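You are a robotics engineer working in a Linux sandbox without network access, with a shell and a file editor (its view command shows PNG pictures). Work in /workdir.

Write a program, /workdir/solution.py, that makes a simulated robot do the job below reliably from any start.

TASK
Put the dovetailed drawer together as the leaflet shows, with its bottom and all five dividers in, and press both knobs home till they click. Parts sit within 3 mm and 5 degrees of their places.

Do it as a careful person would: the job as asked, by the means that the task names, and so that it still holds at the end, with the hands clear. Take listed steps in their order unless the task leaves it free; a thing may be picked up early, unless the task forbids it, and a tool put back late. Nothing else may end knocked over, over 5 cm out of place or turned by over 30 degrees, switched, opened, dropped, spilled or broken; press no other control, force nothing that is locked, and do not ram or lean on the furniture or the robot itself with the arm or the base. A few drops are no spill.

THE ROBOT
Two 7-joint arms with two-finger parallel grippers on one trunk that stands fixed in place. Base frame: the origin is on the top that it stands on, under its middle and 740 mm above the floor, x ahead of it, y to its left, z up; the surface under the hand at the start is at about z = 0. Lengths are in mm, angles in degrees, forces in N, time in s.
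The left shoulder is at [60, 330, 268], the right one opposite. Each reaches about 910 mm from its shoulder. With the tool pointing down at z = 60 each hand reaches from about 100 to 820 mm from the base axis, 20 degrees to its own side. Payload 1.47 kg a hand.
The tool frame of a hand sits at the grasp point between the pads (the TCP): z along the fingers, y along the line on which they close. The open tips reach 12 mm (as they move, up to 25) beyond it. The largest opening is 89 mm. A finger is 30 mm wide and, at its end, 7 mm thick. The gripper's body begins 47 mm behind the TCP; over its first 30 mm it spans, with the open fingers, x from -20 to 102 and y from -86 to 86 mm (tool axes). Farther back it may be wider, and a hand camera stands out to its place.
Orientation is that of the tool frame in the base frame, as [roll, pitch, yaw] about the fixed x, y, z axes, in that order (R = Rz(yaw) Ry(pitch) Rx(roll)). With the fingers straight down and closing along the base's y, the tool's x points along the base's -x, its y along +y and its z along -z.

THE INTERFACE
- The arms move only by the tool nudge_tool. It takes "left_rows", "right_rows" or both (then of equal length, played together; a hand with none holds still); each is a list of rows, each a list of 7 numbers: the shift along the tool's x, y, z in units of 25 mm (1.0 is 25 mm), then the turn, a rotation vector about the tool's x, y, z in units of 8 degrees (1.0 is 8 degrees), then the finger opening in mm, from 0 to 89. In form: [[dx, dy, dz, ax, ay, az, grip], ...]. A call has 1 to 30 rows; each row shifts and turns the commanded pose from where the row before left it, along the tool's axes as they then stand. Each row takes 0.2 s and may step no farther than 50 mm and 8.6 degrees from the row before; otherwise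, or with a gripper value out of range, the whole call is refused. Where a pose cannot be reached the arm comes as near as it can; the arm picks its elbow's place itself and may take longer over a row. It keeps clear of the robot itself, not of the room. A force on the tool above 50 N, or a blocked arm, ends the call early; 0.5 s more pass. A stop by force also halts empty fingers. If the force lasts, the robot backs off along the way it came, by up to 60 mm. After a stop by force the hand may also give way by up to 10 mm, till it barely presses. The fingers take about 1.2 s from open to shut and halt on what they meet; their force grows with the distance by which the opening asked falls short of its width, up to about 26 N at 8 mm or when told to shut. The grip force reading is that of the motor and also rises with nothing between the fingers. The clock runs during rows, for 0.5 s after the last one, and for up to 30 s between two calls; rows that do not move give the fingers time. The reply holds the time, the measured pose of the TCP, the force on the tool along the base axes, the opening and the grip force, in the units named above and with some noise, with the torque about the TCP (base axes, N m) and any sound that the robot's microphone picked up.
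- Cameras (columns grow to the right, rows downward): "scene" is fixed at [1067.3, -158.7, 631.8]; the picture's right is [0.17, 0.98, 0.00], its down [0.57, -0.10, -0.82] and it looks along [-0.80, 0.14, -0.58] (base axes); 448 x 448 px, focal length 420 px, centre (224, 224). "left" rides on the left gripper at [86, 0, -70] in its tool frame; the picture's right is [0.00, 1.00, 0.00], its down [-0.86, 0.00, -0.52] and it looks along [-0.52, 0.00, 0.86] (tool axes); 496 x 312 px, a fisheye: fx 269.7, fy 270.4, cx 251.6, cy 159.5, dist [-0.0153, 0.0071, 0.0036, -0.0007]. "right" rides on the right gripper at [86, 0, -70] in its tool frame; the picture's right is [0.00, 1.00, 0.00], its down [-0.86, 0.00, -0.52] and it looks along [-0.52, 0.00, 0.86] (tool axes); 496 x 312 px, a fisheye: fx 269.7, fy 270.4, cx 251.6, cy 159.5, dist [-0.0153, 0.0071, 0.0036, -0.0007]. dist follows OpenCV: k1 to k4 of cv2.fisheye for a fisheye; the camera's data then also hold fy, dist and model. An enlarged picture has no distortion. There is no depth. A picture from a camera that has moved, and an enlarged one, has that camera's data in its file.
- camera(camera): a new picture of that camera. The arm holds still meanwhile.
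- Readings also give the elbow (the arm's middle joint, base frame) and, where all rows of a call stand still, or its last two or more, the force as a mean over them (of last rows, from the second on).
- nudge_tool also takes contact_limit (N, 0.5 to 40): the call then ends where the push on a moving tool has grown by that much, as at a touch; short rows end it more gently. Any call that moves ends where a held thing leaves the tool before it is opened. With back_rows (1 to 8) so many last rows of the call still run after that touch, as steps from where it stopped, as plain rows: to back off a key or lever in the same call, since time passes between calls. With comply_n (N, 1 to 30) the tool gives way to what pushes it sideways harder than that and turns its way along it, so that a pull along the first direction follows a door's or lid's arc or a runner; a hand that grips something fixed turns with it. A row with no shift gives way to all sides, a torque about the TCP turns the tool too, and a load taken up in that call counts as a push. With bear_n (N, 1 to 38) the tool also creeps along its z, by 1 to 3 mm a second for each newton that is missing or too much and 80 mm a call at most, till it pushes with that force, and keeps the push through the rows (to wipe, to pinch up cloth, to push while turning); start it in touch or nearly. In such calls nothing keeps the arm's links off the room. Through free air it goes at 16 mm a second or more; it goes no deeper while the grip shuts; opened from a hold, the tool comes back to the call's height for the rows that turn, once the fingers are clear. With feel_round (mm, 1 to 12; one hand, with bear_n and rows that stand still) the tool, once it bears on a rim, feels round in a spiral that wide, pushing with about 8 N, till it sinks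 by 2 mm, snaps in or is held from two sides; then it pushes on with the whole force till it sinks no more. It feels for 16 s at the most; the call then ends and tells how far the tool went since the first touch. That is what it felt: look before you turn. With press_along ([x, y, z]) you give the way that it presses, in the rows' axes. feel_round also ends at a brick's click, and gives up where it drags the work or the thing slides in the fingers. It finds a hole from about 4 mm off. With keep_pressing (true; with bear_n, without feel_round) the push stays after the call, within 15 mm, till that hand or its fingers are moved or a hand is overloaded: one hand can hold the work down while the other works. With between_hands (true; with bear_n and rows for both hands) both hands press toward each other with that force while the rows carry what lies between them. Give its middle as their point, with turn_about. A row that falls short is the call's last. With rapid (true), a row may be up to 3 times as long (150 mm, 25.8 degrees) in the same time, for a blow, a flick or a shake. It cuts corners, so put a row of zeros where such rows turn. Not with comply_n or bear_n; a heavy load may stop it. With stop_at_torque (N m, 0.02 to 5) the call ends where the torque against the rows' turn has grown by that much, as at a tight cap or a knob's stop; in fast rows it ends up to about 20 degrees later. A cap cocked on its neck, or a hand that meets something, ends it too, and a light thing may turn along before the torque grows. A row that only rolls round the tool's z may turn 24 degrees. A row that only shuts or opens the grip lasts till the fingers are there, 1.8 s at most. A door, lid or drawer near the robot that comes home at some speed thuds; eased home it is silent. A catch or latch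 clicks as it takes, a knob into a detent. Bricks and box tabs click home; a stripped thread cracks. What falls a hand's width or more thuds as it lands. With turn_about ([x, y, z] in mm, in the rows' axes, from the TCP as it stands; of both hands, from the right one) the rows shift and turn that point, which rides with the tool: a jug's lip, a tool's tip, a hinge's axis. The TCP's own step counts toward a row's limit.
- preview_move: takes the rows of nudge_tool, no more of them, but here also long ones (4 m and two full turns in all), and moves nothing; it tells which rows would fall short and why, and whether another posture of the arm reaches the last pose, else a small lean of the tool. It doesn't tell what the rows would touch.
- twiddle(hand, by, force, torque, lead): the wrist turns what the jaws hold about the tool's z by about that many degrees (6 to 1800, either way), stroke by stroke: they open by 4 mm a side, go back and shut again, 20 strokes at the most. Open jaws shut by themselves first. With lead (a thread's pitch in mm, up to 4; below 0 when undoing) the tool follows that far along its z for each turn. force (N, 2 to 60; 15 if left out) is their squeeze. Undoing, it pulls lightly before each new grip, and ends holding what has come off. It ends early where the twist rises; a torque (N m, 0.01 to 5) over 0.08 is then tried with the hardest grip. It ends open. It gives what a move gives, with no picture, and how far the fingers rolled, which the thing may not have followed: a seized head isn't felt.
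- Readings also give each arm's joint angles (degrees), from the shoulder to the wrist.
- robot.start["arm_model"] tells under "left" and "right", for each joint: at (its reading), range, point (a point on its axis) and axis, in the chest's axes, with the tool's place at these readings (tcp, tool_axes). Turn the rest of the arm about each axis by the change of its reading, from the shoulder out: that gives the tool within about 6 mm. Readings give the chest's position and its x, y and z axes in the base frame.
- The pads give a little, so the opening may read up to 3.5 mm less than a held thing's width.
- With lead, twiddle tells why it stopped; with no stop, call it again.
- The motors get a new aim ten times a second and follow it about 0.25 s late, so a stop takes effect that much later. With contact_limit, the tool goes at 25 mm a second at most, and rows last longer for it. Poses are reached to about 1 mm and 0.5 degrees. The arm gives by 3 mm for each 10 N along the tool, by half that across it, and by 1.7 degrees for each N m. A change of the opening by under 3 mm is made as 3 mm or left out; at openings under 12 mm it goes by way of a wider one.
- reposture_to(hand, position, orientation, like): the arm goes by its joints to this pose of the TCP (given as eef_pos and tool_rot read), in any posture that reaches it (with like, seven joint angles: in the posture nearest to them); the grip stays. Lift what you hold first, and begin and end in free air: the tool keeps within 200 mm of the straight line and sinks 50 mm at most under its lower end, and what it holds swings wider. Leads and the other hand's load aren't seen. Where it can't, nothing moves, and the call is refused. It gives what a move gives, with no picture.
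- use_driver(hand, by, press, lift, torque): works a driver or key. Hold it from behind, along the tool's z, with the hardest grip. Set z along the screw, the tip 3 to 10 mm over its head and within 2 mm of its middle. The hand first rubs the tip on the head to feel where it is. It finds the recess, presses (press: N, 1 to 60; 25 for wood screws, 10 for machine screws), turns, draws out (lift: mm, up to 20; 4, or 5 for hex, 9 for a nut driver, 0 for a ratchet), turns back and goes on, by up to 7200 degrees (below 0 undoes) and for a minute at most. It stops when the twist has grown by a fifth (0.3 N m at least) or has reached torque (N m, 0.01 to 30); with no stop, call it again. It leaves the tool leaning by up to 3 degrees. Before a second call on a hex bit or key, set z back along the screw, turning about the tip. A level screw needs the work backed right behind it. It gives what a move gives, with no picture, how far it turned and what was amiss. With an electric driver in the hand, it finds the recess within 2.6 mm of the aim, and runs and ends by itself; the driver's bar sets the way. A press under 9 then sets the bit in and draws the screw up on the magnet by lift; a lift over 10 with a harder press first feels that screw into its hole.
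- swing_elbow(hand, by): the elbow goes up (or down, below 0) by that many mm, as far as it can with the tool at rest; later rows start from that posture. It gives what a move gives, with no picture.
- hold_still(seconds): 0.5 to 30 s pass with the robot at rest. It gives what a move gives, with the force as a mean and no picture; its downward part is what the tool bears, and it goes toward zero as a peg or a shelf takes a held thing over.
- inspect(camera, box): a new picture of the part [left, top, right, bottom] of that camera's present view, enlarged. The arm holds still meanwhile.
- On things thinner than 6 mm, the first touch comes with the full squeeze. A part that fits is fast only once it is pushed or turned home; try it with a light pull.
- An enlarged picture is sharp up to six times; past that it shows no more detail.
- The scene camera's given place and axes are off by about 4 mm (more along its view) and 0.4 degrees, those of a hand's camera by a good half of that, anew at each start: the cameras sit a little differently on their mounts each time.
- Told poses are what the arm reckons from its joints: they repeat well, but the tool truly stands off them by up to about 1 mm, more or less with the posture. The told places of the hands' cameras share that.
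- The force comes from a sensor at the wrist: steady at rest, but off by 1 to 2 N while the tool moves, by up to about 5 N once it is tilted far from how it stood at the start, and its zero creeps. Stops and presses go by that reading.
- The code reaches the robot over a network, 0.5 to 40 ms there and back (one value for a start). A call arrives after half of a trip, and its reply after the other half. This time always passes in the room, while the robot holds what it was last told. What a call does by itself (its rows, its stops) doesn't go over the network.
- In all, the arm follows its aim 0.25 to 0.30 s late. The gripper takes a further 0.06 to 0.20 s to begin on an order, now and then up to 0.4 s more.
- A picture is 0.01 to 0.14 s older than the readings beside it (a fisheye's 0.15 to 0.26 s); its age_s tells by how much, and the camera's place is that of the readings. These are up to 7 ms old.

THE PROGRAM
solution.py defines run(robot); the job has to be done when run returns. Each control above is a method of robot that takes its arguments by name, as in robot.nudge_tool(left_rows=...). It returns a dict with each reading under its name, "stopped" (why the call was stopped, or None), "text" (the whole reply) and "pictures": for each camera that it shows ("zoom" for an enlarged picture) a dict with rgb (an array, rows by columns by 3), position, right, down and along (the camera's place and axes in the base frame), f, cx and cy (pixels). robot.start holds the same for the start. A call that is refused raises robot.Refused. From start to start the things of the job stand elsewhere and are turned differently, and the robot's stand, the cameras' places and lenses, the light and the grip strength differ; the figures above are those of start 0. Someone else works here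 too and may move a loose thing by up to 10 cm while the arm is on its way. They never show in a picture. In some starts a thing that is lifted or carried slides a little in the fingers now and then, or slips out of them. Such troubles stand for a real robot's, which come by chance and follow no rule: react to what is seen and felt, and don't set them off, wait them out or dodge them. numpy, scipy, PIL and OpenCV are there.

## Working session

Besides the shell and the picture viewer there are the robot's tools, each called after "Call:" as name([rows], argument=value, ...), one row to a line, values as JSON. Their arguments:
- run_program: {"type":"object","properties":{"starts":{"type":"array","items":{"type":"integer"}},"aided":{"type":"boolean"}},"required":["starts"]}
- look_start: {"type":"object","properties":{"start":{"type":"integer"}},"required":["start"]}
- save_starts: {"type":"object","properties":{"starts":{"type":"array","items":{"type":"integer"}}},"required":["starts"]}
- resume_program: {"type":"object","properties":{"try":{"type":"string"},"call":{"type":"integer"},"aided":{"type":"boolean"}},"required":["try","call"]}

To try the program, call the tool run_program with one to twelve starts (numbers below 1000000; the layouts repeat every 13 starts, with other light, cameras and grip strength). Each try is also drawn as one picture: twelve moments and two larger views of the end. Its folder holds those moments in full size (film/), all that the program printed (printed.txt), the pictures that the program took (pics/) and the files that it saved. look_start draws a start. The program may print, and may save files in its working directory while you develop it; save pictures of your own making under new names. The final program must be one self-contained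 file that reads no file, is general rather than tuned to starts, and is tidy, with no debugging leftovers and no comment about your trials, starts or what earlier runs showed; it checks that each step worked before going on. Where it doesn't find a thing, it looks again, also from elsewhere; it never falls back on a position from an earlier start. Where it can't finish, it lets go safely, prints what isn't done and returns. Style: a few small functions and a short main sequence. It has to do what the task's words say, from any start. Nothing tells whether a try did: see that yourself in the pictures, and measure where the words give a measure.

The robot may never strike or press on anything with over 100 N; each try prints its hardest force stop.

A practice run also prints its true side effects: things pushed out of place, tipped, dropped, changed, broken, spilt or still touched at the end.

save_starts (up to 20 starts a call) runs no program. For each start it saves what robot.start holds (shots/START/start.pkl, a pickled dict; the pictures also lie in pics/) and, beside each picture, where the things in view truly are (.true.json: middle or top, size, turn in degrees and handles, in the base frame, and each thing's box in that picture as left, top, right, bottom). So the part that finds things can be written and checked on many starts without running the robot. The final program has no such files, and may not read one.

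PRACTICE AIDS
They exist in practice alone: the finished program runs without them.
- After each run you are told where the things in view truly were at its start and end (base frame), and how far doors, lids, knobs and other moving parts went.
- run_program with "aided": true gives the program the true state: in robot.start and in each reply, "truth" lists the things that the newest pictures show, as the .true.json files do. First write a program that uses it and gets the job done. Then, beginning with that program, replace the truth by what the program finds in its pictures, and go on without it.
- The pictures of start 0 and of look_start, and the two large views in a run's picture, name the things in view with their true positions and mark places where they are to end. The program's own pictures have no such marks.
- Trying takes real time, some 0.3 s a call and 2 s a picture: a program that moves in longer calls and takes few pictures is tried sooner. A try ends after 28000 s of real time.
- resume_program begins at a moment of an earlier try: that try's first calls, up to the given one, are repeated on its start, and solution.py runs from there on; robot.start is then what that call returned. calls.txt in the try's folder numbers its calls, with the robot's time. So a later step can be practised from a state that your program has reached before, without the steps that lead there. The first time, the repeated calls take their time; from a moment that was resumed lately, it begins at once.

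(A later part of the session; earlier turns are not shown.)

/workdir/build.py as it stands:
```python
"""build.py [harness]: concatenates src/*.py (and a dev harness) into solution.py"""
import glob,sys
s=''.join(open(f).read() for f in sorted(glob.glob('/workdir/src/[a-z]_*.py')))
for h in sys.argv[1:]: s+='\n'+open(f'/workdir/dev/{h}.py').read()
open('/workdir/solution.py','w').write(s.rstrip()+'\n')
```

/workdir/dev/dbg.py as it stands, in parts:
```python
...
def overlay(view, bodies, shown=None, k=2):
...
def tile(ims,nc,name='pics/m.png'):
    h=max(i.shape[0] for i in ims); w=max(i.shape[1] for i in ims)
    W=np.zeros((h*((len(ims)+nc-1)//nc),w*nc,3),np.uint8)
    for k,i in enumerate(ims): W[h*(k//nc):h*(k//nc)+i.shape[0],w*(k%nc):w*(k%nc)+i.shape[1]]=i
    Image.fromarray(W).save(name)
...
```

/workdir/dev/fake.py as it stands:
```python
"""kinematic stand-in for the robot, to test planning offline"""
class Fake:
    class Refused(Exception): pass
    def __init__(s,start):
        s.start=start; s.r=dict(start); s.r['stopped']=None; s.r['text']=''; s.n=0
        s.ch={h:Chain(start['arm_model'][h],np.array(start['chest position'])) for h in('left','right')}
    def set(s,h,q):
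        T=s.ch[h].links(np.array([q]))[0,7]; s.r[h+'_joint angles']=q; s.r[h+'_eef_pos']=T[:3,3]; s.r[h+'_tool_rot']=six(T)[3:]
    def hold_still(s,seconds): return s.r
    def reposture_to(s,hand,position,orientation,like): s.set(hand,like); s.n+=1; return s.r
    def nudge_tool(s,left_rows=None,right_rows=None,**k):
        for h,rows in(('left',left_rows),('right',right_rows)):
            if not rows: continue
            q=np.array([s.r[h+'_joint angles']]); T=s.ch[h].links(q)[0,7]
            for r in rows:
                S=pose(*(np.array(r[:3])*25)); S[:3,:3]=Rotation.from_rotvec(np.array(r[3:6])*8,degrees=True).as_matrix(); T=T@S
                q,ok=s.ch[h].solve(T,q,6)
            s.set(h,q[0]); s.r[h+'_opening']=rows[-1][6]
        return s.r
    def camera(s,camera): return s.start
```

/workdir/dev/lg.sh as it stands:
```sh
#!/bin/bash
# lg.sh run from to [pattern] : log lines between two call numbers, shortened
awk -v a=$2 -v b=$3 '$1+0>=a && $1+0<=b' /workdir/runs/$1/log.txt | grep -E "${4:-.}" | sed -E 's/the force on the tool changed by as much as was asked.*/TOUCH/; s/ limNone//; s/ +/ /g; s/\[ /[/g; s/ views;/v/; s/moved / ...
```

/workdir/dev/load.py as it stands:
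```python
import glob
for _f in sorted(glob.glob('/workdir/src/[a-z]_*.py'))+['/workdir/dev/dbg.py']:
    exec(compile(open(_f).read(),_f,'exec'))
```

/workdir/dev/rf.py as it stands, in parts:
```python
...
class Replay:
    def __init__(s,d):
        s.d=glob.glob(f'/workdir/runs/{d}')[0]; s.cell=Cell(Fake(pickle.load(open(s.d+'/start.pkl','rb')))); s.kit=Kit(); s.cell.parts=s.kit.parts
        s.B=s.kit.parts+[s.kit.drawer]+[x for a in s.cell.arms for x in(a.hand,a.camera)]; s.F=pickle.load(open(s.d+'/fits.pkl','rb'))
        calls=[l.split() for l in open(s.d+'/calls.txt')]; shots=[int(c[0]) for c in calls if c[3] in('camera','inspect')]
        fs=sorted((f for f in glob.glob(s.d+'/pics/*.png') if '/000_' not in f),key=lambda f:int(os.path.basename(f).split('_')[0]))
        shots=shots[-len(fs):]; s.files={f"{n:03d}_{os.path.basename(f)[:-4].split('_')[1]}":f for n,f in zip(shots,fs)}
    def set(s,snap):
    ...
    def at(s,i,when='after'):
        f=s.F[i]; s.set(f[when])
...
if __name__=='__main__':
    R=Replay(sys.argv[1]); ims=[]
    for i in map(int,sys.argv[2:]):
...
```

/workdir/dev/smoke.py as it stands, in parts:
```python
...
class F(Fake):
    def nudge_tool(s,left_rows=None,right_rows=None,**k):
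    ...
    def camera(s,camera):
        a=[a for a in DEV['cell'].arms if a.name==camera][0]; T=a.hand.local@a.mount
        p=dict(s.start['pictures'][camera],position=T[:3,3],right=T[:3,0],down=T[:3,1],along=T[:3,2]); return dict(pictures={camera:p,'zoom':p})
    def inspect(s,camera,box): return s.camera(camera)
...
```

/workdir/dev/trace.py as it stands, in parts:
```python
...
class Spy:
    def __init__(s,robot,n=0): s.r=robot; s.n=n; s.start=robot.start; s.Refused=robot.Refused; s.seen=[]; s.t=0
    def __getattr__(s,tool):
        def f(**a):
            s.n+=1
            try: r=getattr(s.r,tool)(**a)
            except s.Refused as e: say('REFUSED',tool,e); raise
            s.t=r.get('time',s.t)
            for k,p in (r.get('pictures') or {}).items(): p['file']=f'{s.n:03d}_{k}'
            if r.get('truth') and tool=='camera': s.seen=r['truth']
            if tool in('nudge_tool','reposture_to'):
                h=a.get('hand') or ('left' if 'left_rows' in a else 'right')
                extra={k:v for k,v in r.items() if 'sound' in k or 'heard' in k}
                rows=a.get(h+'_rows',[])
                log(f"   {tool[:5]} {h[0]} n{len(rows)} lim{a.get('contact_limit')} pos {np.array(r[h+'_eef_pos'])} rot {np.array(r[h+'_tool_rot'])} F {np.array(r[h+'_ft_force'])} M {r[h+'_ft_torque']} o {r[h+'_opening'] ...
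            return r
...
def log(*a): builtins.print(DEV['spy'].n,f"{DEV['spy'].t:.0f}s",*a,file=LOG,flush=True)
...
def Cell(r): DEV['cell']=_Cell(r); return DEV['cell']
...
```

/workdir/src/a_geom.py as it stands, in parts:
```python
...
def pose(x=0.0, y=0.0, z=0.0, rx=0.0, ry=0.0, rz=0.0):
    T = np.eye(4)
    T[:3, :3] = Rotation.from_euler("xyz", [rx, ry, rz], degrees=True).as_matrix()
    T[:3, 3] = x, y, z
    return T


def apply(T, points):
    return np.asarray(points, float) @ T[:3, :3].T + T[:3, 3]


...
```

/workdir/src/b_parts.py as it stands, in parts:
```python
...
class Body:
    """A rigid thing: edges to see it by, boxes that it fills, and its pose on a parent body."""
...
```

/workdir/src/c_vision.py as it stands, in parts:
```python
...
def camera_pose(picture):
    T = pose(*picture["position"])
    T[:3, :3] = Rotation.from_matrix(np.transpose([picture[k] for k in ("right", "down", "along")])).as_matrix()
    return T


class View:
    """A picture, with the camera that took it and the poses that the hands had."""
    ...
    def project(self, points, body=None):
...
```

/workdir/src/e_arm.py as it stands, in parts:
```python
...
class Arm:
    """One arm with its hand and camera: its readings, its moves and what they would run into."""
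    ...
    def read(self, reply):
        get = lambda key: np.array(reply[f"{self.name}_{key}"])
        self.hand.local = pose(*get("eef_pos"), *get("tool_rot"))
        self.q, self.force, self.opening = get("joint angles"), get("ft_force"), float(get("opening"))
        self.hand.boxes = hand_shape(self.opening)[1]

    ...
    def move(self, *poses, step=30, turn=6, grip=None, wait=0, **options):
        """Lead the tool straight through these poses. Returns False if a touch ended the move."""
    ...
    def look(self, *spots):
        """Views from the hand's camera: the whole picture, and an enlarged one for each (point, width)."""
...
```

```bash
cd /workdir && W=250 dev/lg.sh 018_start9 255 378 "FIT|lim[0-9]|LEFT" | cut -d' ' -f1,3- | head -60;  dev/lg.sh 018_start9 366 378
```

```text
262 FIT#18 1v drawer: [0. -0.1 -0.2 0. 0. -0. ]; left side: [0. -0. 0. 0. 0. 0.2]; right side: [0. 0. 0. 0. 0. 0.3];
264 nudge r n10 lim5 pos [337. -150.8 56. ] rot [179.8 0.1 15.4] F [0.9 0.1 0.4] M [-0.02, 0.14, 0.0] o 36.0 
271 FIT#19 3v drawer: [0.6 0.7 -0.3 0.1 -0.1 0. ]; left side: [-0. -0. 0.3 -0. -0.4 0.2]; right side: [0. -0. 0.5 0.1 -0. -0.6]; bottom: [0.7 2.1 -0.9 -0.8 0.2 0.1];
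275 FIT#20 3v drawer: [-0. -0.1 -0.1 0. -0. 0.1]; left side: [-0. -0. 0.2 0. 0. 0. ]; right side: [0. -0. 0.3 0. 0.1 -0.1]; bottom: [0.2 0. -0.5 0. 0. 0. ];
281 FIT#21 3v drawer: [-0.2 0.3 -0.1 -0.1 0.1 0.3]; left side: [-0. 0. 0.3 0.1 0. -0.3]; right side: [0. 0. 0.1 0.2 -0. -0.5]; bottom: [0. -0. 0. 0. 0.4 -0. ];
291 FIT#22 3v drawer: [0.6 0.9 -0.3 0. -0.1 0.1]; left side: [-0. 0. 0.1 0.1 -0. -0.1]; right side: [0. -0. 0. 0.2 0.1 0.2]; bottom: [0.1 0. 0.5 0. 0.4 -0. ];
301 FIT#23 3v drawer: [-0.4 -0.1 0. -0. 0.1 0.3]; left side: [0. -0. -0. 0.1 0.1 -0.2]; right side: [0. -0. 0. -0.1 0. -0.5]; bottom: [0.1 -0. 0.2 -0. 0.2 0. ];
303 nudge l n12 lim4 pos [291.7 72.3 194.9] rot [128.8 0. 15.5] F [0.3 0.2 0.2] M [0.12, 0.04, -0.03] o 4.8 @ 8 (left hand): TOUCH
303 LEFT bottom 0 142.0 [0.3 0.2 0.2]
308 FIT#24 3v drawer: [-0.1 -0.4 0.1 0. 0.1 0.3]; left side: [0. -0. -0.2 0. -0.1 0. ]; right side: [0. 0. -0. 0. 0.2 -0.3]; bottom: [-0. 0.1 0.4 0. 0.4 -0.1];
318 FIT#25 3v drawer: [-0.1 -0. 0.1 -0. -0. 0.1]; left side: [0. -0. -0.1 0. 0.1 -0.1]; right side: [0. -0. 0. 0. 0. -0.1]; bottom: [0.1 -0. 0.4 -0. 0.7 0. ];
323 FIT#26 3v drawer: [0.5 0.3 -0.3 0. -0. 0. ]; left side: [-0. -0. 0. -0. -0.1 0.1]; right side: [0. 0. 0. 0. 0. 0.2]; bottom: [-0.1 -0. 0.3 -0. 0.5 -0. ];
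330 nudge l n12 lim4 pos [292.3 69.9 190.5] rot [128. 1.6 14. ] F [0.4 0.6 -0.1] M [0.05, 0.07, -0.1] o 4.8 @ 12 (left hand): TOUCH
330 LEFT bottom 1 136.7 [0.4 0.6 -0.1]
335 FIT#27 3v drawer: [0.1 0.7 -0.1 -0.1 -0.1 -0.1]; left side: [0. 0. -0.1 0.1 0.1 -0.1]; right side: [0. 0. -0. 0.1 0. 0.2]; bottom: [-0.4 -0. 0. 0. 0.6 0. ];
345 FIT#28 3v drawer: [-0.4 -0.9 0.2 0. 0.1 0.1]; left side: [-0. -0. -0.1 0. -0.1 0.1]; right side: [0. 0. 0. 0.1 0.1 -0.2]; bottom: [0. -0. 0.3 -0. 0.2 0. ];
351 nudge l n12 lim4 pos [291.3 69.4 190.2] rot [128. 1.9 14.3] F [0.2 0.9 0.1] M [0.01, 0.05, -0.05] o 4.8 @ 12 (left hand): TOUCH
351 LEFT bottom 2 136.2 [0.2 0.9 0.1]
356 FIT#29 3v drawer: [0.1 0.1 -0.4 -0.1 -0. -0.1]; left side: [0. 0. 0. 0.1 0.4 0.1]; right side: [0. 0. 0. -0.1 -0.1 0.1]; bottom: [-0.1 -0. 0.3 -0. -0.1 0. ];
363 FIT#30 3v drawer: [-0.2 0.2 0.2 0. -0. -0.1]; left side: [-0. -0. -0.2 0. -0.2 -0.1]; right side: [-0. -0. -0. 0.1 0. 0.1]; bottom: [-0. -0. 0.4 -0. 0.1 0. ];
367 nudge l n12 lim4 pos [290. 69.9 189.9] rot [128.1 1.3 14.3] F [0.1 0.7 -0.4] M [0.06, 0.04, -0.07] o 4.8 
368 nudge l n30 lim10 pos [316.5 5.3 135.9] rot [127.8 1.7 14.6] F [5.3 5.7 3.7] M [-0.14, 0.36, -0.01] o 5.3 
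369 nudge l n13 lim10 pos [325.8 -24.8 111.4] rot [127.6 1.6 13.9] F [5.7 4.4 2.8] M [-0.11, 0.39, -0.28] o 5.3 
370 nudge l n18 lim8 pos [323.6 -32.3 106. ] rot [127.4 1.8 14.7] F [3.5 2.4 1.9] M [-0.04, 0.28, -0.23] o 5.3 @ 15 (left hand): TOUCH
370 LEFT bottom 3 0.9 [3.5 2.4 1.9]
377 FIT#31 1v drawer: [-2.5 -4.2 0.5 0. 0. -0.4]; left side: [0. -0. 0. 0. 0. -0.4]; right side: [0. -0. 0. 0. 0. 0.5];
366 396s nudge l n1 pos [287.5 78.2 196.8] rot [128.1 1.3 14.3] F [0.2 0.3 -0.2] M [0.07, 0.04, -0.04] o 4.8 
367 399s nudge l n12 lim4 pos [290. 69.9 189.9] rot [128.1 1.3 14.3] F [0.1 0.7 -0.4] M [0.06, 0.04, -0.07] o 4.8 
368 405s nudge l n30 lim10 pos [316.5 5.3 135.9] rot [127.8 1.7 14.6] F [5.3 5.7 3.7] M [-0.14, 0.36, -0.01] o 5.3 
369 408s nudge l n13 lim10 pos [325.8 -24.8 111.4] rot [127.6 1.6 13.9] F [5.7 4.4 2.8] M [-0.11, 0.39, -0.28] o 5.3 
370 412s nudge l n18 lim8 pos [323.6 -32.3 106. ] rot [127.4 1.8 14.7] F [3.5 2.4 1.9] M [-0.04, 0.28, -0.23] o 5.3 @ 15 (left hand): TOUCH
370 412s LEFT bottom 3 0.9 [3.5 2.4 1.9]
370 412s << insert left 
371 414s nudge l n1 pos [325.5 -30.9 106.4] rot [127.3 2.2 14.2] F [2.5 1.3 1.1] M [0.01, 0.18, -0.24] o 16.8 
372 416s nudge l n8 pos [293.4 55.8 264.7] rot [130.4 -1.2 15.9] F [0.2 0.1 0.2] M [0.0, 0.03, -0.04] o 16.8 
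373 421s nudge r n21 pos [337.9 -154.3 59. ] rot [-179.6 -0.9 18.4] F [0.9 -2.5 7.3] M [0.9, 0.49, 0.27] o 20.7 
374 423s nudge r n1 pos [338. -154. 60.] rot [-178.6 -1. 18.6] F [0.5 0.3 0.4] M [-0.05, 0.07, 0.0] o 35.5 ["right hand out of reach, approached as far as the arm can: row 1 (row 1: the arm can't take that pose
375 425s nudge r n5 pos [335.1 -158.9 186.8] rot [-178.6 -1.1 18.6] F [0.6 0.4 -0.1] M [-0.07, 0.08, 0.0] o 35.5 
377 426s FIT#31 1v drawer: [-2.5 -4.2 0.5 0. 0. -0.4]; left side: [0. -0. 0. 0. 0. -0.4]; right side: [0. -0. 0. 0. 0. 0.5];
377 426s front 0.99 err [-0.6 -4.7 -1.5] yaw -0.1 tilt 98
377 426s left side 0.38 err [-4.8 -0.2 -12.5] yaw -0.4 tilt 10
377 426s right side 0.71 err [-5.3 0.7 -11.5] yaw 0.4 tilt 9
377 426s bottom 0.13 err [9.9 7.5 -60. ] yaw -33.1 tilt 8
377 426s << slide_in_bottom 
377 426s >> drop_in back
377 426s >> pick right back
378 428s nudge r n1 pos [335.1 -159. 186.4] rot [-178.6 -1. 18.6] F [0.4 0.4 -0.3] M [-0.06, 0.05, 0.0] o 29.6 
```

```bash
cd /workdir && python3 dev/rf.py 018_start9 20 23 30; W=250 dev/lg.sh 018_start9 301 301 | cut -d' ' -f1,3-;  W=250 dev/lg.sh 018_start9 363 363 | cut -d' ' -f1,3-
```

```text
301 FIT#23 3v drawer: [-0.4 -0.1 0. -0. 0.1 0.3]; left side: [0. -0. -0. 0.1 0.1 -0.2]; right side: [0. -0. 0. -0.1 0. -0.5]; bottom: [0.1 -0. 0.2 -0. 0.2 0. ];
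301 front 0.92 err [0.1 1.2 -0.5] yaw 0.2 tilt 129
301 left side 0.99 err [0.3 -0.1 0.3] yaw 0.2 tilt 38
301 right side 0.94 err [2.7 -0.1 1.7] yaw 0.2 tilt 38
301 bottom 0.85 err [2.1 -3.8 -0.1] yaw 1.3 tilt 39
363 FIT#30 3v drawer: [-0.2 0.2 0.2 0. -0. -0.1]; left side: [-0. -0. -0.2 0. -0.2 -0.1]; right side: [-0. -0. -0. 0.1 0. 0.1]; bottom: [-0. -0. 0.4 -0. 0.1 0. ];
363 front 0.93 err [0.9 1.7 -0.7] yaw 0.6 tilt 129
363 left side 0.87 err [0.6 0. 0.9] yaw 0.8 tilt 37
363 right side 0.94 err [3.8 0.3 2.8] yaw 0.7 tilt 38
363 bottom 0.84 err [4.2 -3. -3.5] yaw 3.3 tilt 38Traceback (most recent call last):
  File "/workdir/dev/rf.py", line 20, in <module>
    V,B,free,_=R.at(i); sh=[b for b in B if len(b.points) and any(b.rides(f) for f in free)]
               ~~~~^^^
  File "/workdir/dev/rf.py", line 16, in at
    return [View(s.pic(p),s.B[c],{s.B[h]:T for h,T in H.items()}) for p,c,H in f['views']],s.cell.bodies,{s.B[k]:u for k,u in f['free'].items()},f['search']
                 ~~~~~^^^
  File "/workdir/dev/rf.py", line 13, in pic
    def pic(s,p): return dict(p,rgb=np.array(Image.open(s.files[p['file']]).convert('RGB')))
                                                        ~~~~~~~^^^^^^^^^^^
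KeyError: '273_left'
```

View /workdir/pics/m.png

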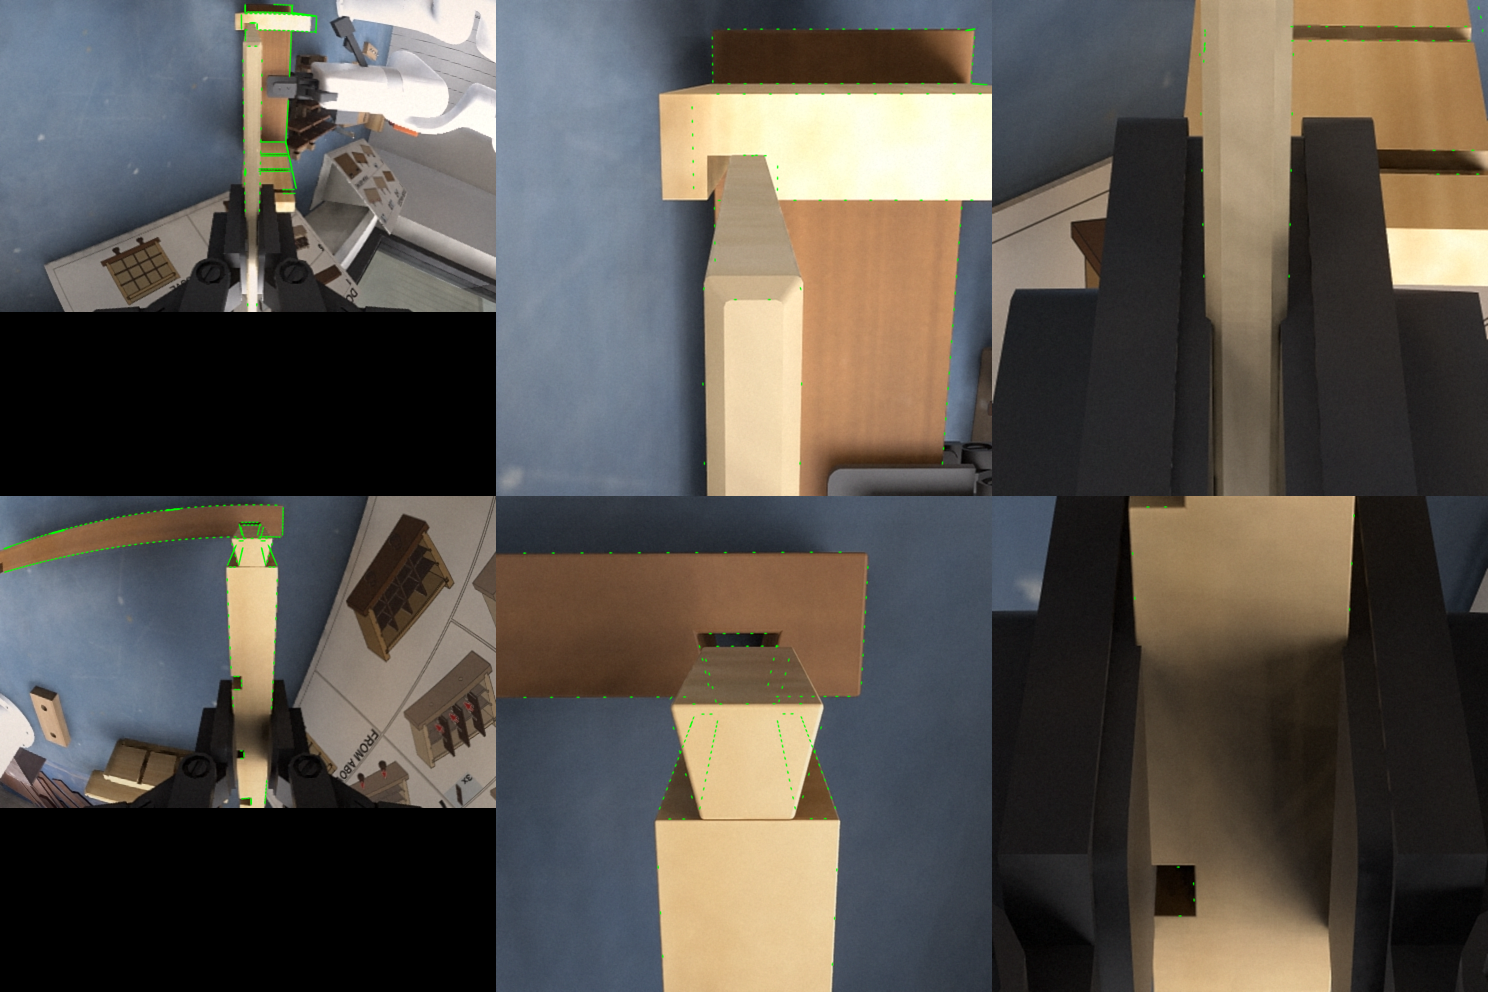

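```bash
cd /workdir && sed -i "s/except s.Refused as e: say('REFUSED',tool,e); raise/except s.Refused as e: s.n-=1; log('REFUSED',tool,e,np.array(a.get('like',0)),np.array(s.last[a.get('hand','left')+'_joint angles'])); raise/; s/s.t=r.get('time',s.t)/s.t=r.get('time',s.t); s.last=r if 'time' in r else s.last/; s/s.seen=\[\]; s.t=0/s.seen=[]; s.last=s.start; s.t=0/" dev/trace.py && python3 - <<'E'
p='dev/rf.py'; s=open(p).read()
s=s.replace("""        shots=shots[-len(fs):];""","""        if 'runs/018' in s.d:
            ref=[int(l.split()[0]) for l in open(s.d+'/log.txt') if 'REFUSED' in l]
            for r in ref: shots=[n+(n>=r) for n in shots]
        shots=shots[-len(fs):];""")
s=s.replace("if __name__=='__main__':\n","if __name__=='__main__':\n    os.path.exists('pics/m.png') and os.remove('pics/m.png')\n")
open(p,'w').write(s)
E
tail -4 runs/018_start34/calls.txt
cat > dev/x2.py <<'E'
from PIL import Image
def run(robot):
    c=Cell.__new__(Cell); c.robot=robot; c.arms=[Arm(c,'left'),Arm(c,'right')]; L,R=c.arms; L.grip=R.grip=0
    L.move(L.aim@pose(z=-25))
    lead=lambda x: apply(L.hand.local,(x,0,146))
    ims=[]
    for v in R.look((lead(76),50),(lead(-117),50),(lead(-20),50)): ims.append(v.picture['rgb'])
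    L.move(L.aim@pose(y=0,z=-20)); 
    W=np.zeros((500,2000,3),np.uint8)
    for k,i in enumerate(ims): W[:i.shape[0],500*k:500*k+i.shape[1]]=i
    Image.fromarray(W).save('mine.png')
E
python3 build.py x2; python3 dev/rf.py 018_start9 20 23 30
```

```text
313 342.9 s nudge_tool
314 343.7 s nudge_tool
315 346.3 s nudge_tool
316 347.3 s nudge_tool
```

View /workdir/pics/m.png

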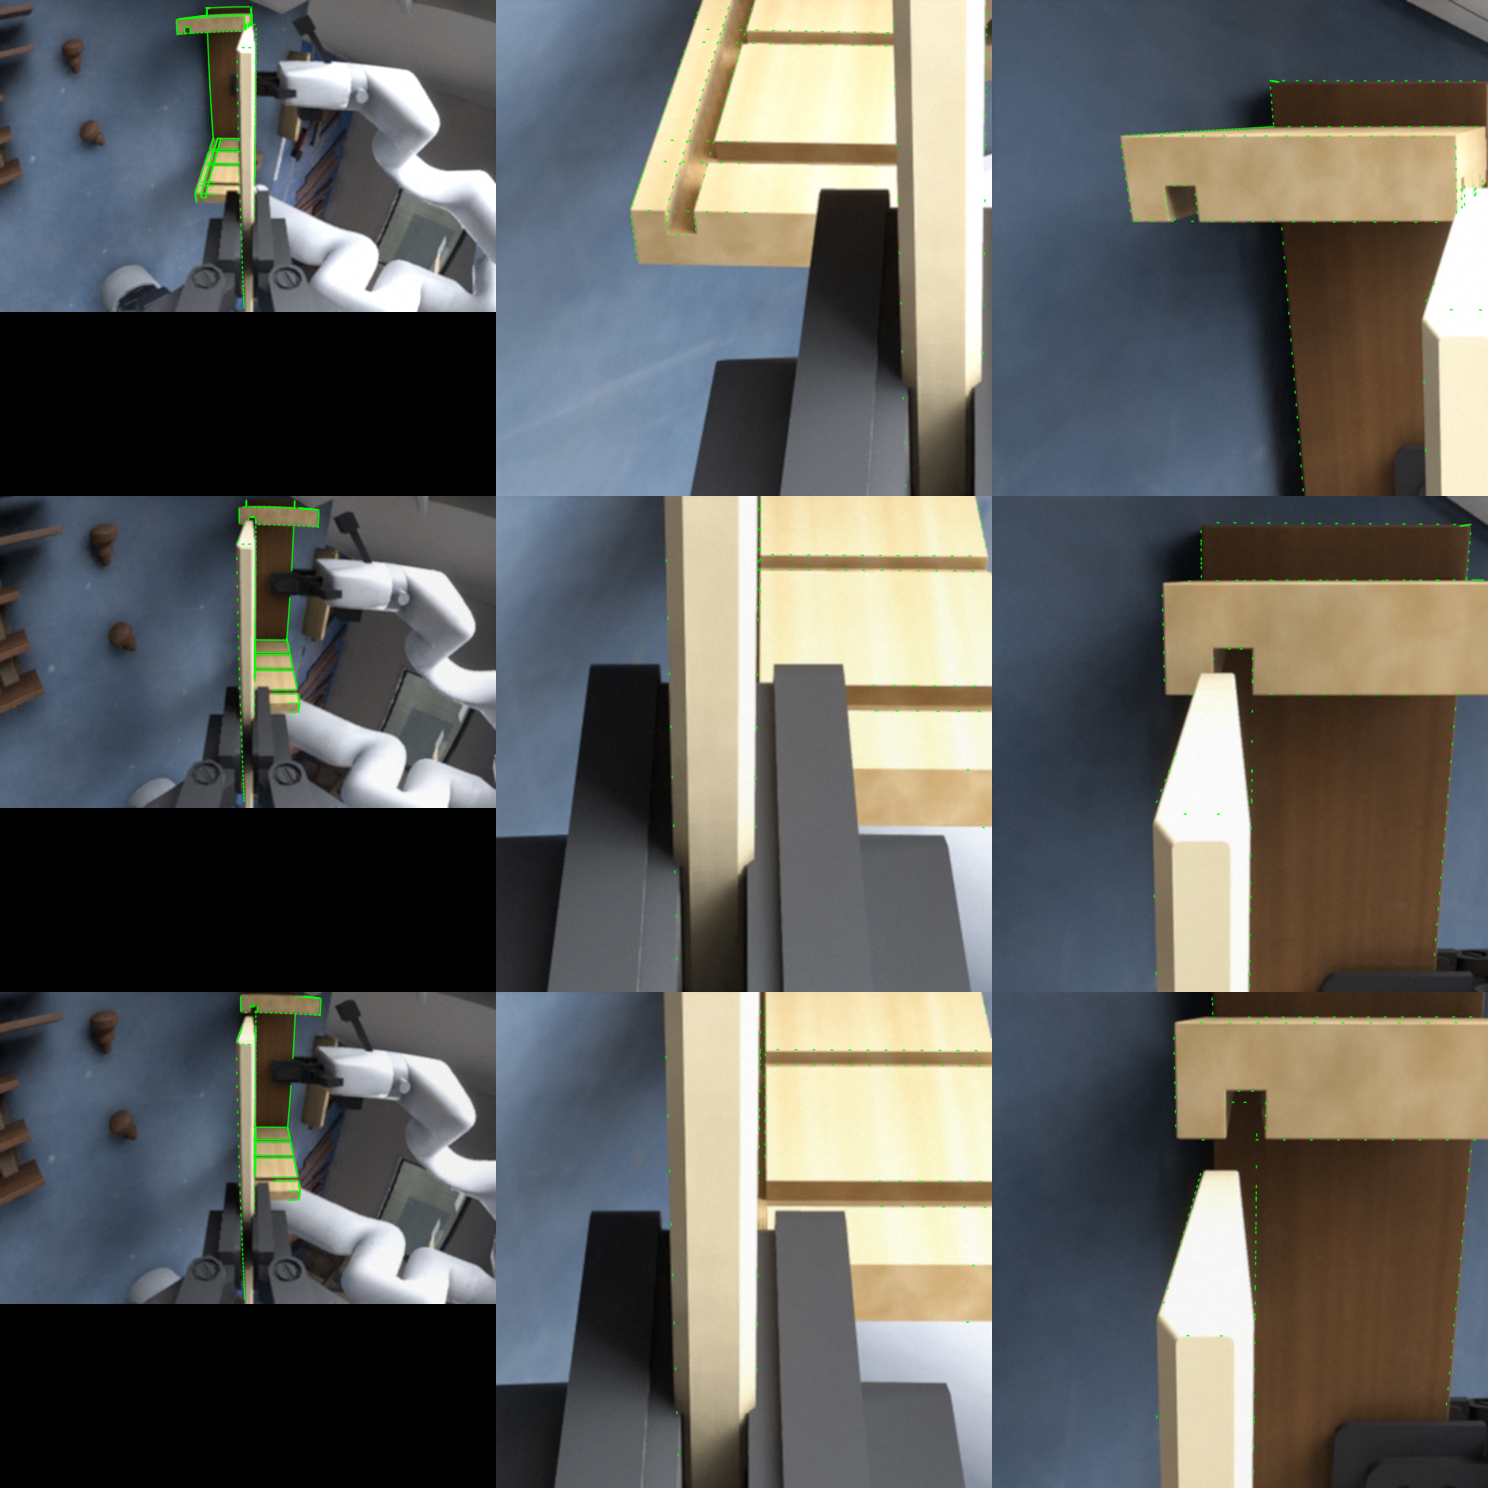

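Call:
resume_program(try="018_start34", call=316, aided=true)

```text
start 34: the program crashed; ended at 345 s after 0 calls; force stops 0; side effects: dr front is still touched; dr bottom is still touched; picture: runs/019_start34/film.png
truly, at the start (base frame, mm): oak drawer front middle [292.0, 240.0, 31.0], turned 38.0 degrees; left drawer side middle [239.0, 344.0, 31.0], turned 71.0 degrees; right drawer side middle [340.0, 490.0, 31.0], turned 35.0 degrees; drawer back middle [399.0, 526.0, 25.0], turned 143.0 degrees; plywood drawer bottom middle [12.0, 185.0, 84.0], turned 52.0 degrees; long divider middle [66.0, 142.0, 32.0], turned 52.0 degrees; long divider middle [38.0, 164.0, 32.0], turned 52.0 degrees; short divider middle [151.0, 75.0, 32.0], turned 52.0 degrees; short divider middle [123.0, 97.0, 32.0], turned 52.0 degrees; short divider middle [94.0, 120.0, 32.0], turned 52.0 degrees; walnut knob middle [175.0, 271.0, 10.0], turned -129.0 degrees; walnut knob middle [127.0, 424.0, 10.0], turned 33.0 degrees; knob block middle [414.0, 392.0, 8.0], turned 45.0 degrees; dovetailed drawer leaflet middle [46.0, 582.0, 133.0], turned 42.0 degrees
truly, at the end (base frame, mm): oak drawer front middle [360.0, 41.0, 30.0], turned -1.0 degrees; left drawer side middle [263.0, 106.0, 76.0], turned -1.0 degrees; right drawer side middle [459.0, 102.0, 75.0], turned -1.0 degrees; drawer back middle [399.0, 526.0, 25.0], turned 143.0 degrees; plywood drawer bottom middle [385.0, 236.0, 151.0], turned -180.0 degrees; long divider middle [66.0, 142.0, 32.0], turned 52.0 degrees; long divider middle [38.0, 164.0, 32.0], turned 52.0 degrees; short divider middle [151.0, 75.0, 32.0], turned 52.0 degrees; short divider middle [123.0, 97.0, 32.0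], turned 52.0 degrees; short divider middle [94.0, 120.0, 32.0], turned 52.0 degrees; walnut knob middle [173.0, 273.0, 10.0], turned -177.0 degrees; walnut knob middle [127.0, 424.0, 10.0], turned 33.0 degrees; knob block middle [414.0, 392.0, 8.0], turned 45.0 degrees; divider rack middle [80.0, 131.0, 13.0], turned 52.0 degrees; hinge cover middle [-47.0, -90.0, 5.0], turned 40.0 degrees; dovetailed drawer leaflet middle [46.0, 582.0, 133.0], turned 42.0 degrees
Traceback (most recent call last):
  File "solution.py", line 1292, in run
    c=Cell.__new__(Cell); c.robot=robot; c.arms=[Arm(c,'left'),Arm(c,'right')]; L,R=c.arms; L.grip=R.grip=0
                                                 ~~~^^^^^^^^^^
  File "solution.py", line 442, in __init__
    self.mount = inv(self.hand.local) @ camera_pose(start["pictures"][name])
                                                    ~~~~~~~~~~~~~~~~~^^^^^^
KeyError: 'left'
```

```bash
cd /workdir && cat > dev/x2.py <<'E'
from PIL import Image
def run(robot):
    r=robot.nudge_tool(left_rows=[[0,0,-1,0,0,0,0],[0,0,0,0,0,0,0],[0,0,0,0,0,0,0]])
    L=pose(*r['left_eef_pos'],*r['left_tool_rot'])
    W=np.zeros((1000,2000,3),np.uint8)
    for row,cam in enumerate(('right','scene')):
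        p=robot.camera(camera=cam)['pictures'][cam]; v=View(p,Body('c',local=camera_pose(p)),{}); ims=[p['rgb']]
        for x in(70,-112,-20):
            u=np.clip(v.project([apply(L,(x,0,146))])[0],38,np.array(p['rgb'].shape[1::-1])-38)
            ims.append(robot.inspect(camera=cam,box=[*(u-37).tolist(),*(u+37).tolist()])['pictures']['zoom']['rgb'])
        for k,i in enumerate(ims): W[500*row:500*row+i.shape[0],500*k:500*k+i.shape[1]]=i
    Image.fromarray(W).save('mine.png')
E
python3 build.py x2
```

```text
(no output)
```

Call:
resume_program(try="018_start34", call=316, aided=true)

```text
start 34: the program ran to its end; ended at 346 s after 9 calls; force stops 0; side effects: dr front is still touched; dr bottom is still touched; picture: runs/020_start34/film.png
truly, at the start (base frame, mm): oak drawer front middle [292.0, 240.0, 31.0], turned 38.0 degrees; left drawer side middle [239.0, 344.0, 31.0], turned 71.0 degrees; right drawer side middle [340.0, 490.0, 31.0], turned 35.0 degrees; drawer back middle [399.0, 526.0, 25.0], turned 143.0 degrees; plywood drawer bottom middle [12.0, 185.0, 84.0], turned 52.0 degrees; long divider middle [66.0, 142.0, 32.0], turned 52.0 degrees; long divider middle [38.0, 164.0, 32.0], turned 52.0 degrees; short divider middle [151.0, 75.0, 32.0], turned 52.0 degrees; short divider middle [123.0, 97.0, 32.0], turned 52.0 degrees; short divider middle [94.0, 120.0, 32.0], turned 52.0 degrees; walnut knob middle [175.0, 271.0, 10.0], turned -129.0 degrees; walnut knob middle [127.0, 424.0, 10.0], turned 33.0 degrees; knob block middle [414.0, 392.0, 8.0], turned 45.0 degrees; dovetailed drawer leaflet middle [46.0, 582.0, 133.0], turned 42.0 degrees
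truly, at the end (base frame, mm): oak drawer front middle [360.0, 41.0, 30.0], turned -1.0 degrees; left drawer side middle [263.0, 105.0, 76.0], turned -1.0 degrees; right drawer side middle [459.0, 102.0, 75.0], turned -1.0 degrees; drawer back middle [399.0, 526.0, 25.0], turned 143.0 degrees; plywood drawer bottom middle [386.0, 255.0, 166.0], turned -180.0 degrees; long divider middle [66.0, 142.0, 32.0], turned 52.0 degrees; long divider middle [38.0, 164.0, 32.0], turned 52.0 degrees; short divider middle [151.0, 75.0, 32.0], turned 52.0 degrees; short divider middle [123.0, 97.0, 32.0], turned 52.0 degrees; short divider middle [94.0, 120.0, 32.0], turned 52.0 degrees; walnut knob middle [173.0, 273.0, 10.0], turned -177.0 degrees; walnut knob middle [127.0, 424.0, 10.0], turned 33.0 degrees; knob block middle [414.0, 392.0, 8.0], turned 45.0 degrees; divider rack middle [80.0, 131.0, 13.0], turned 52.0 degrees; hinge cover middle [-47.0, -90.0, 5.0], turned 40.0 degrees; dovetailed drawer leaflet middle [46.0, 582.0, 133.0], turned 42.0 degrees
```

View /workdir/runs/020_start34/mine.png

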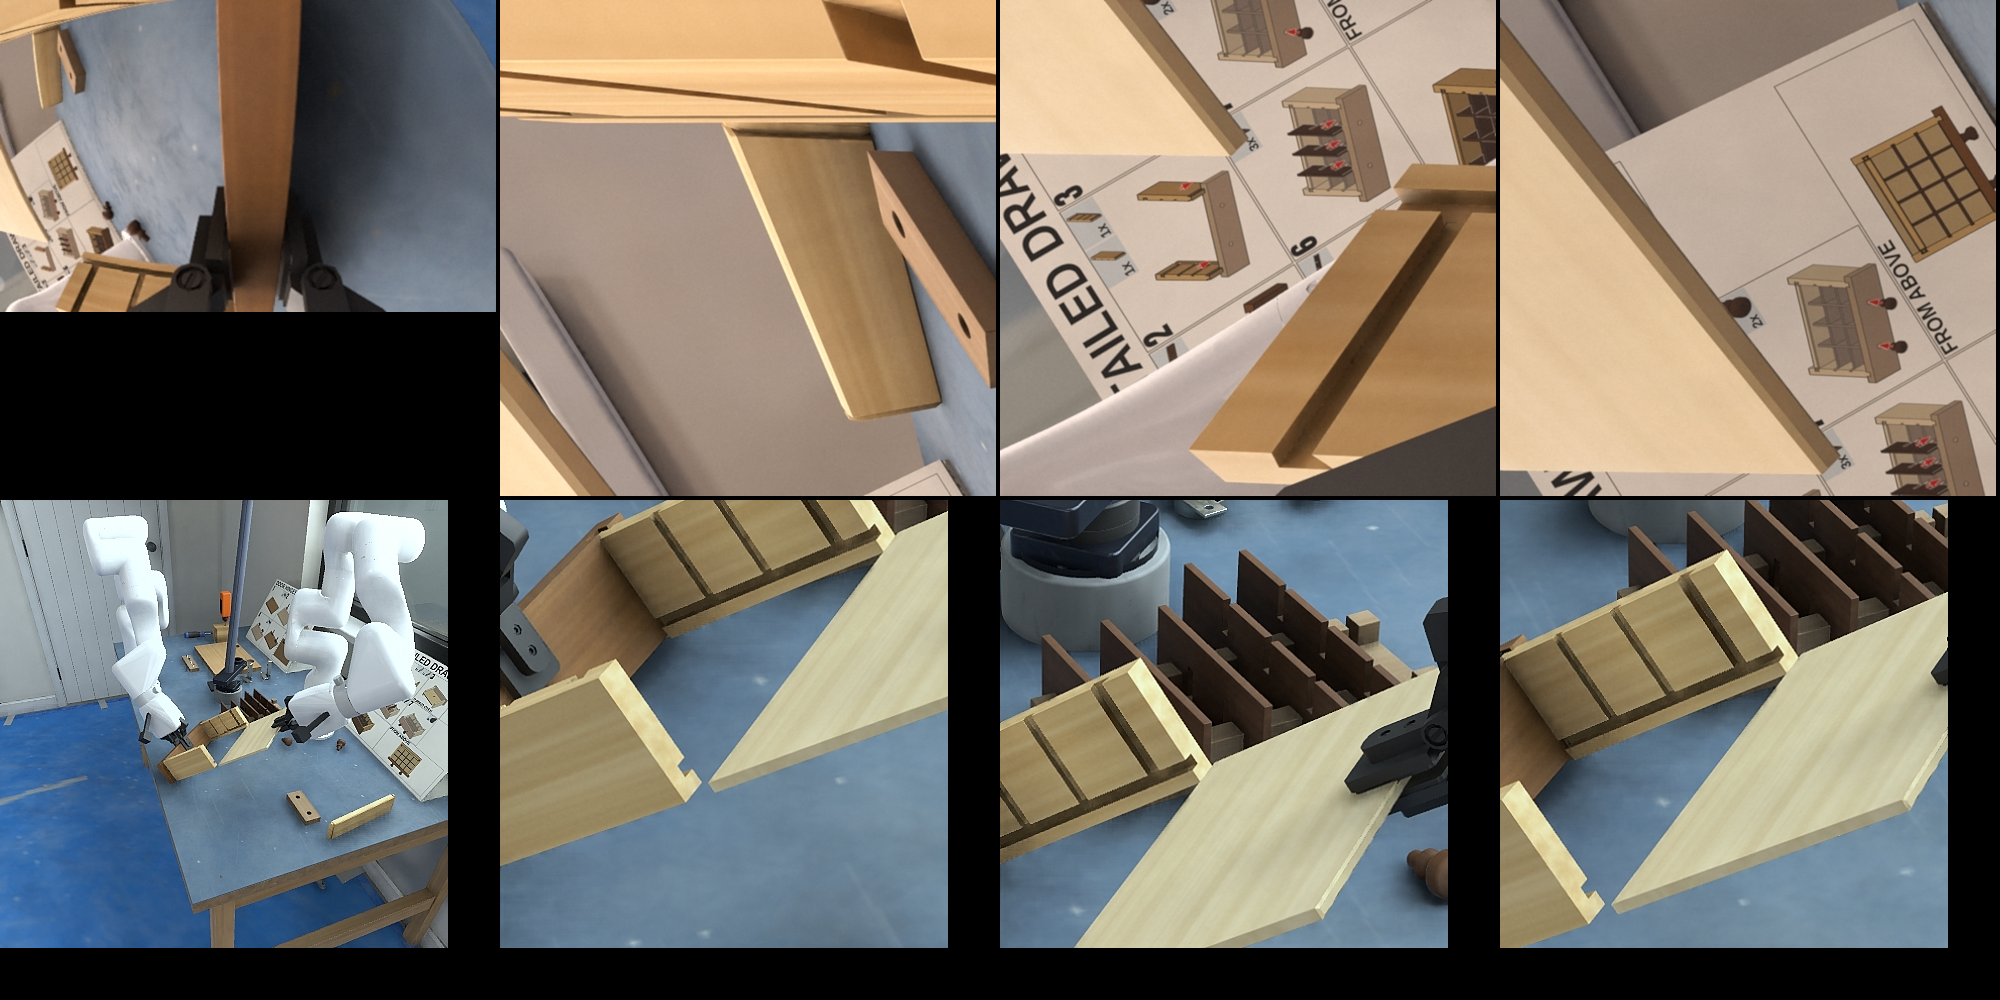

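```bash
cd /workdir && grep -E "FIT" runs/018_start9/log.txt | sed -n '33,36p' | cut -c1-100; python3 - <<'E'
exec(open('/workdir/dev/rf.py').read().split("if __name__")[0])
R=Replay('018_start9'); ims=[]
V,B,free,_=R.at(33); ims+=[overlay(v,B,[R.kit.back],1) for v in V[1:]]
V,B,free,_=R.at(35); ims+=[overlay(v,B,[R.kit.back],1) for v in V]
tile(ims,3)
E
```

```text
387 436s FIT#32 3 views; back: moved [-1.5  0.2  0.2  0.   0.  -0.1];
392 438s FIT#33 3 views; back: moved [ 1.7  0.2 -1.3 -0.   0.   0. ];
407 455s FIT#34 1 views; drawer: moved [ 0.3  0.5  0.6  0.   0.  -0.2]; left side: moved [-0.  -0.  
412 458s FIT#35 3 views; drawer: moved [-0.1  1.   0.6  0.   0.   0. ]; left side: moved [-0.  -0.  
```

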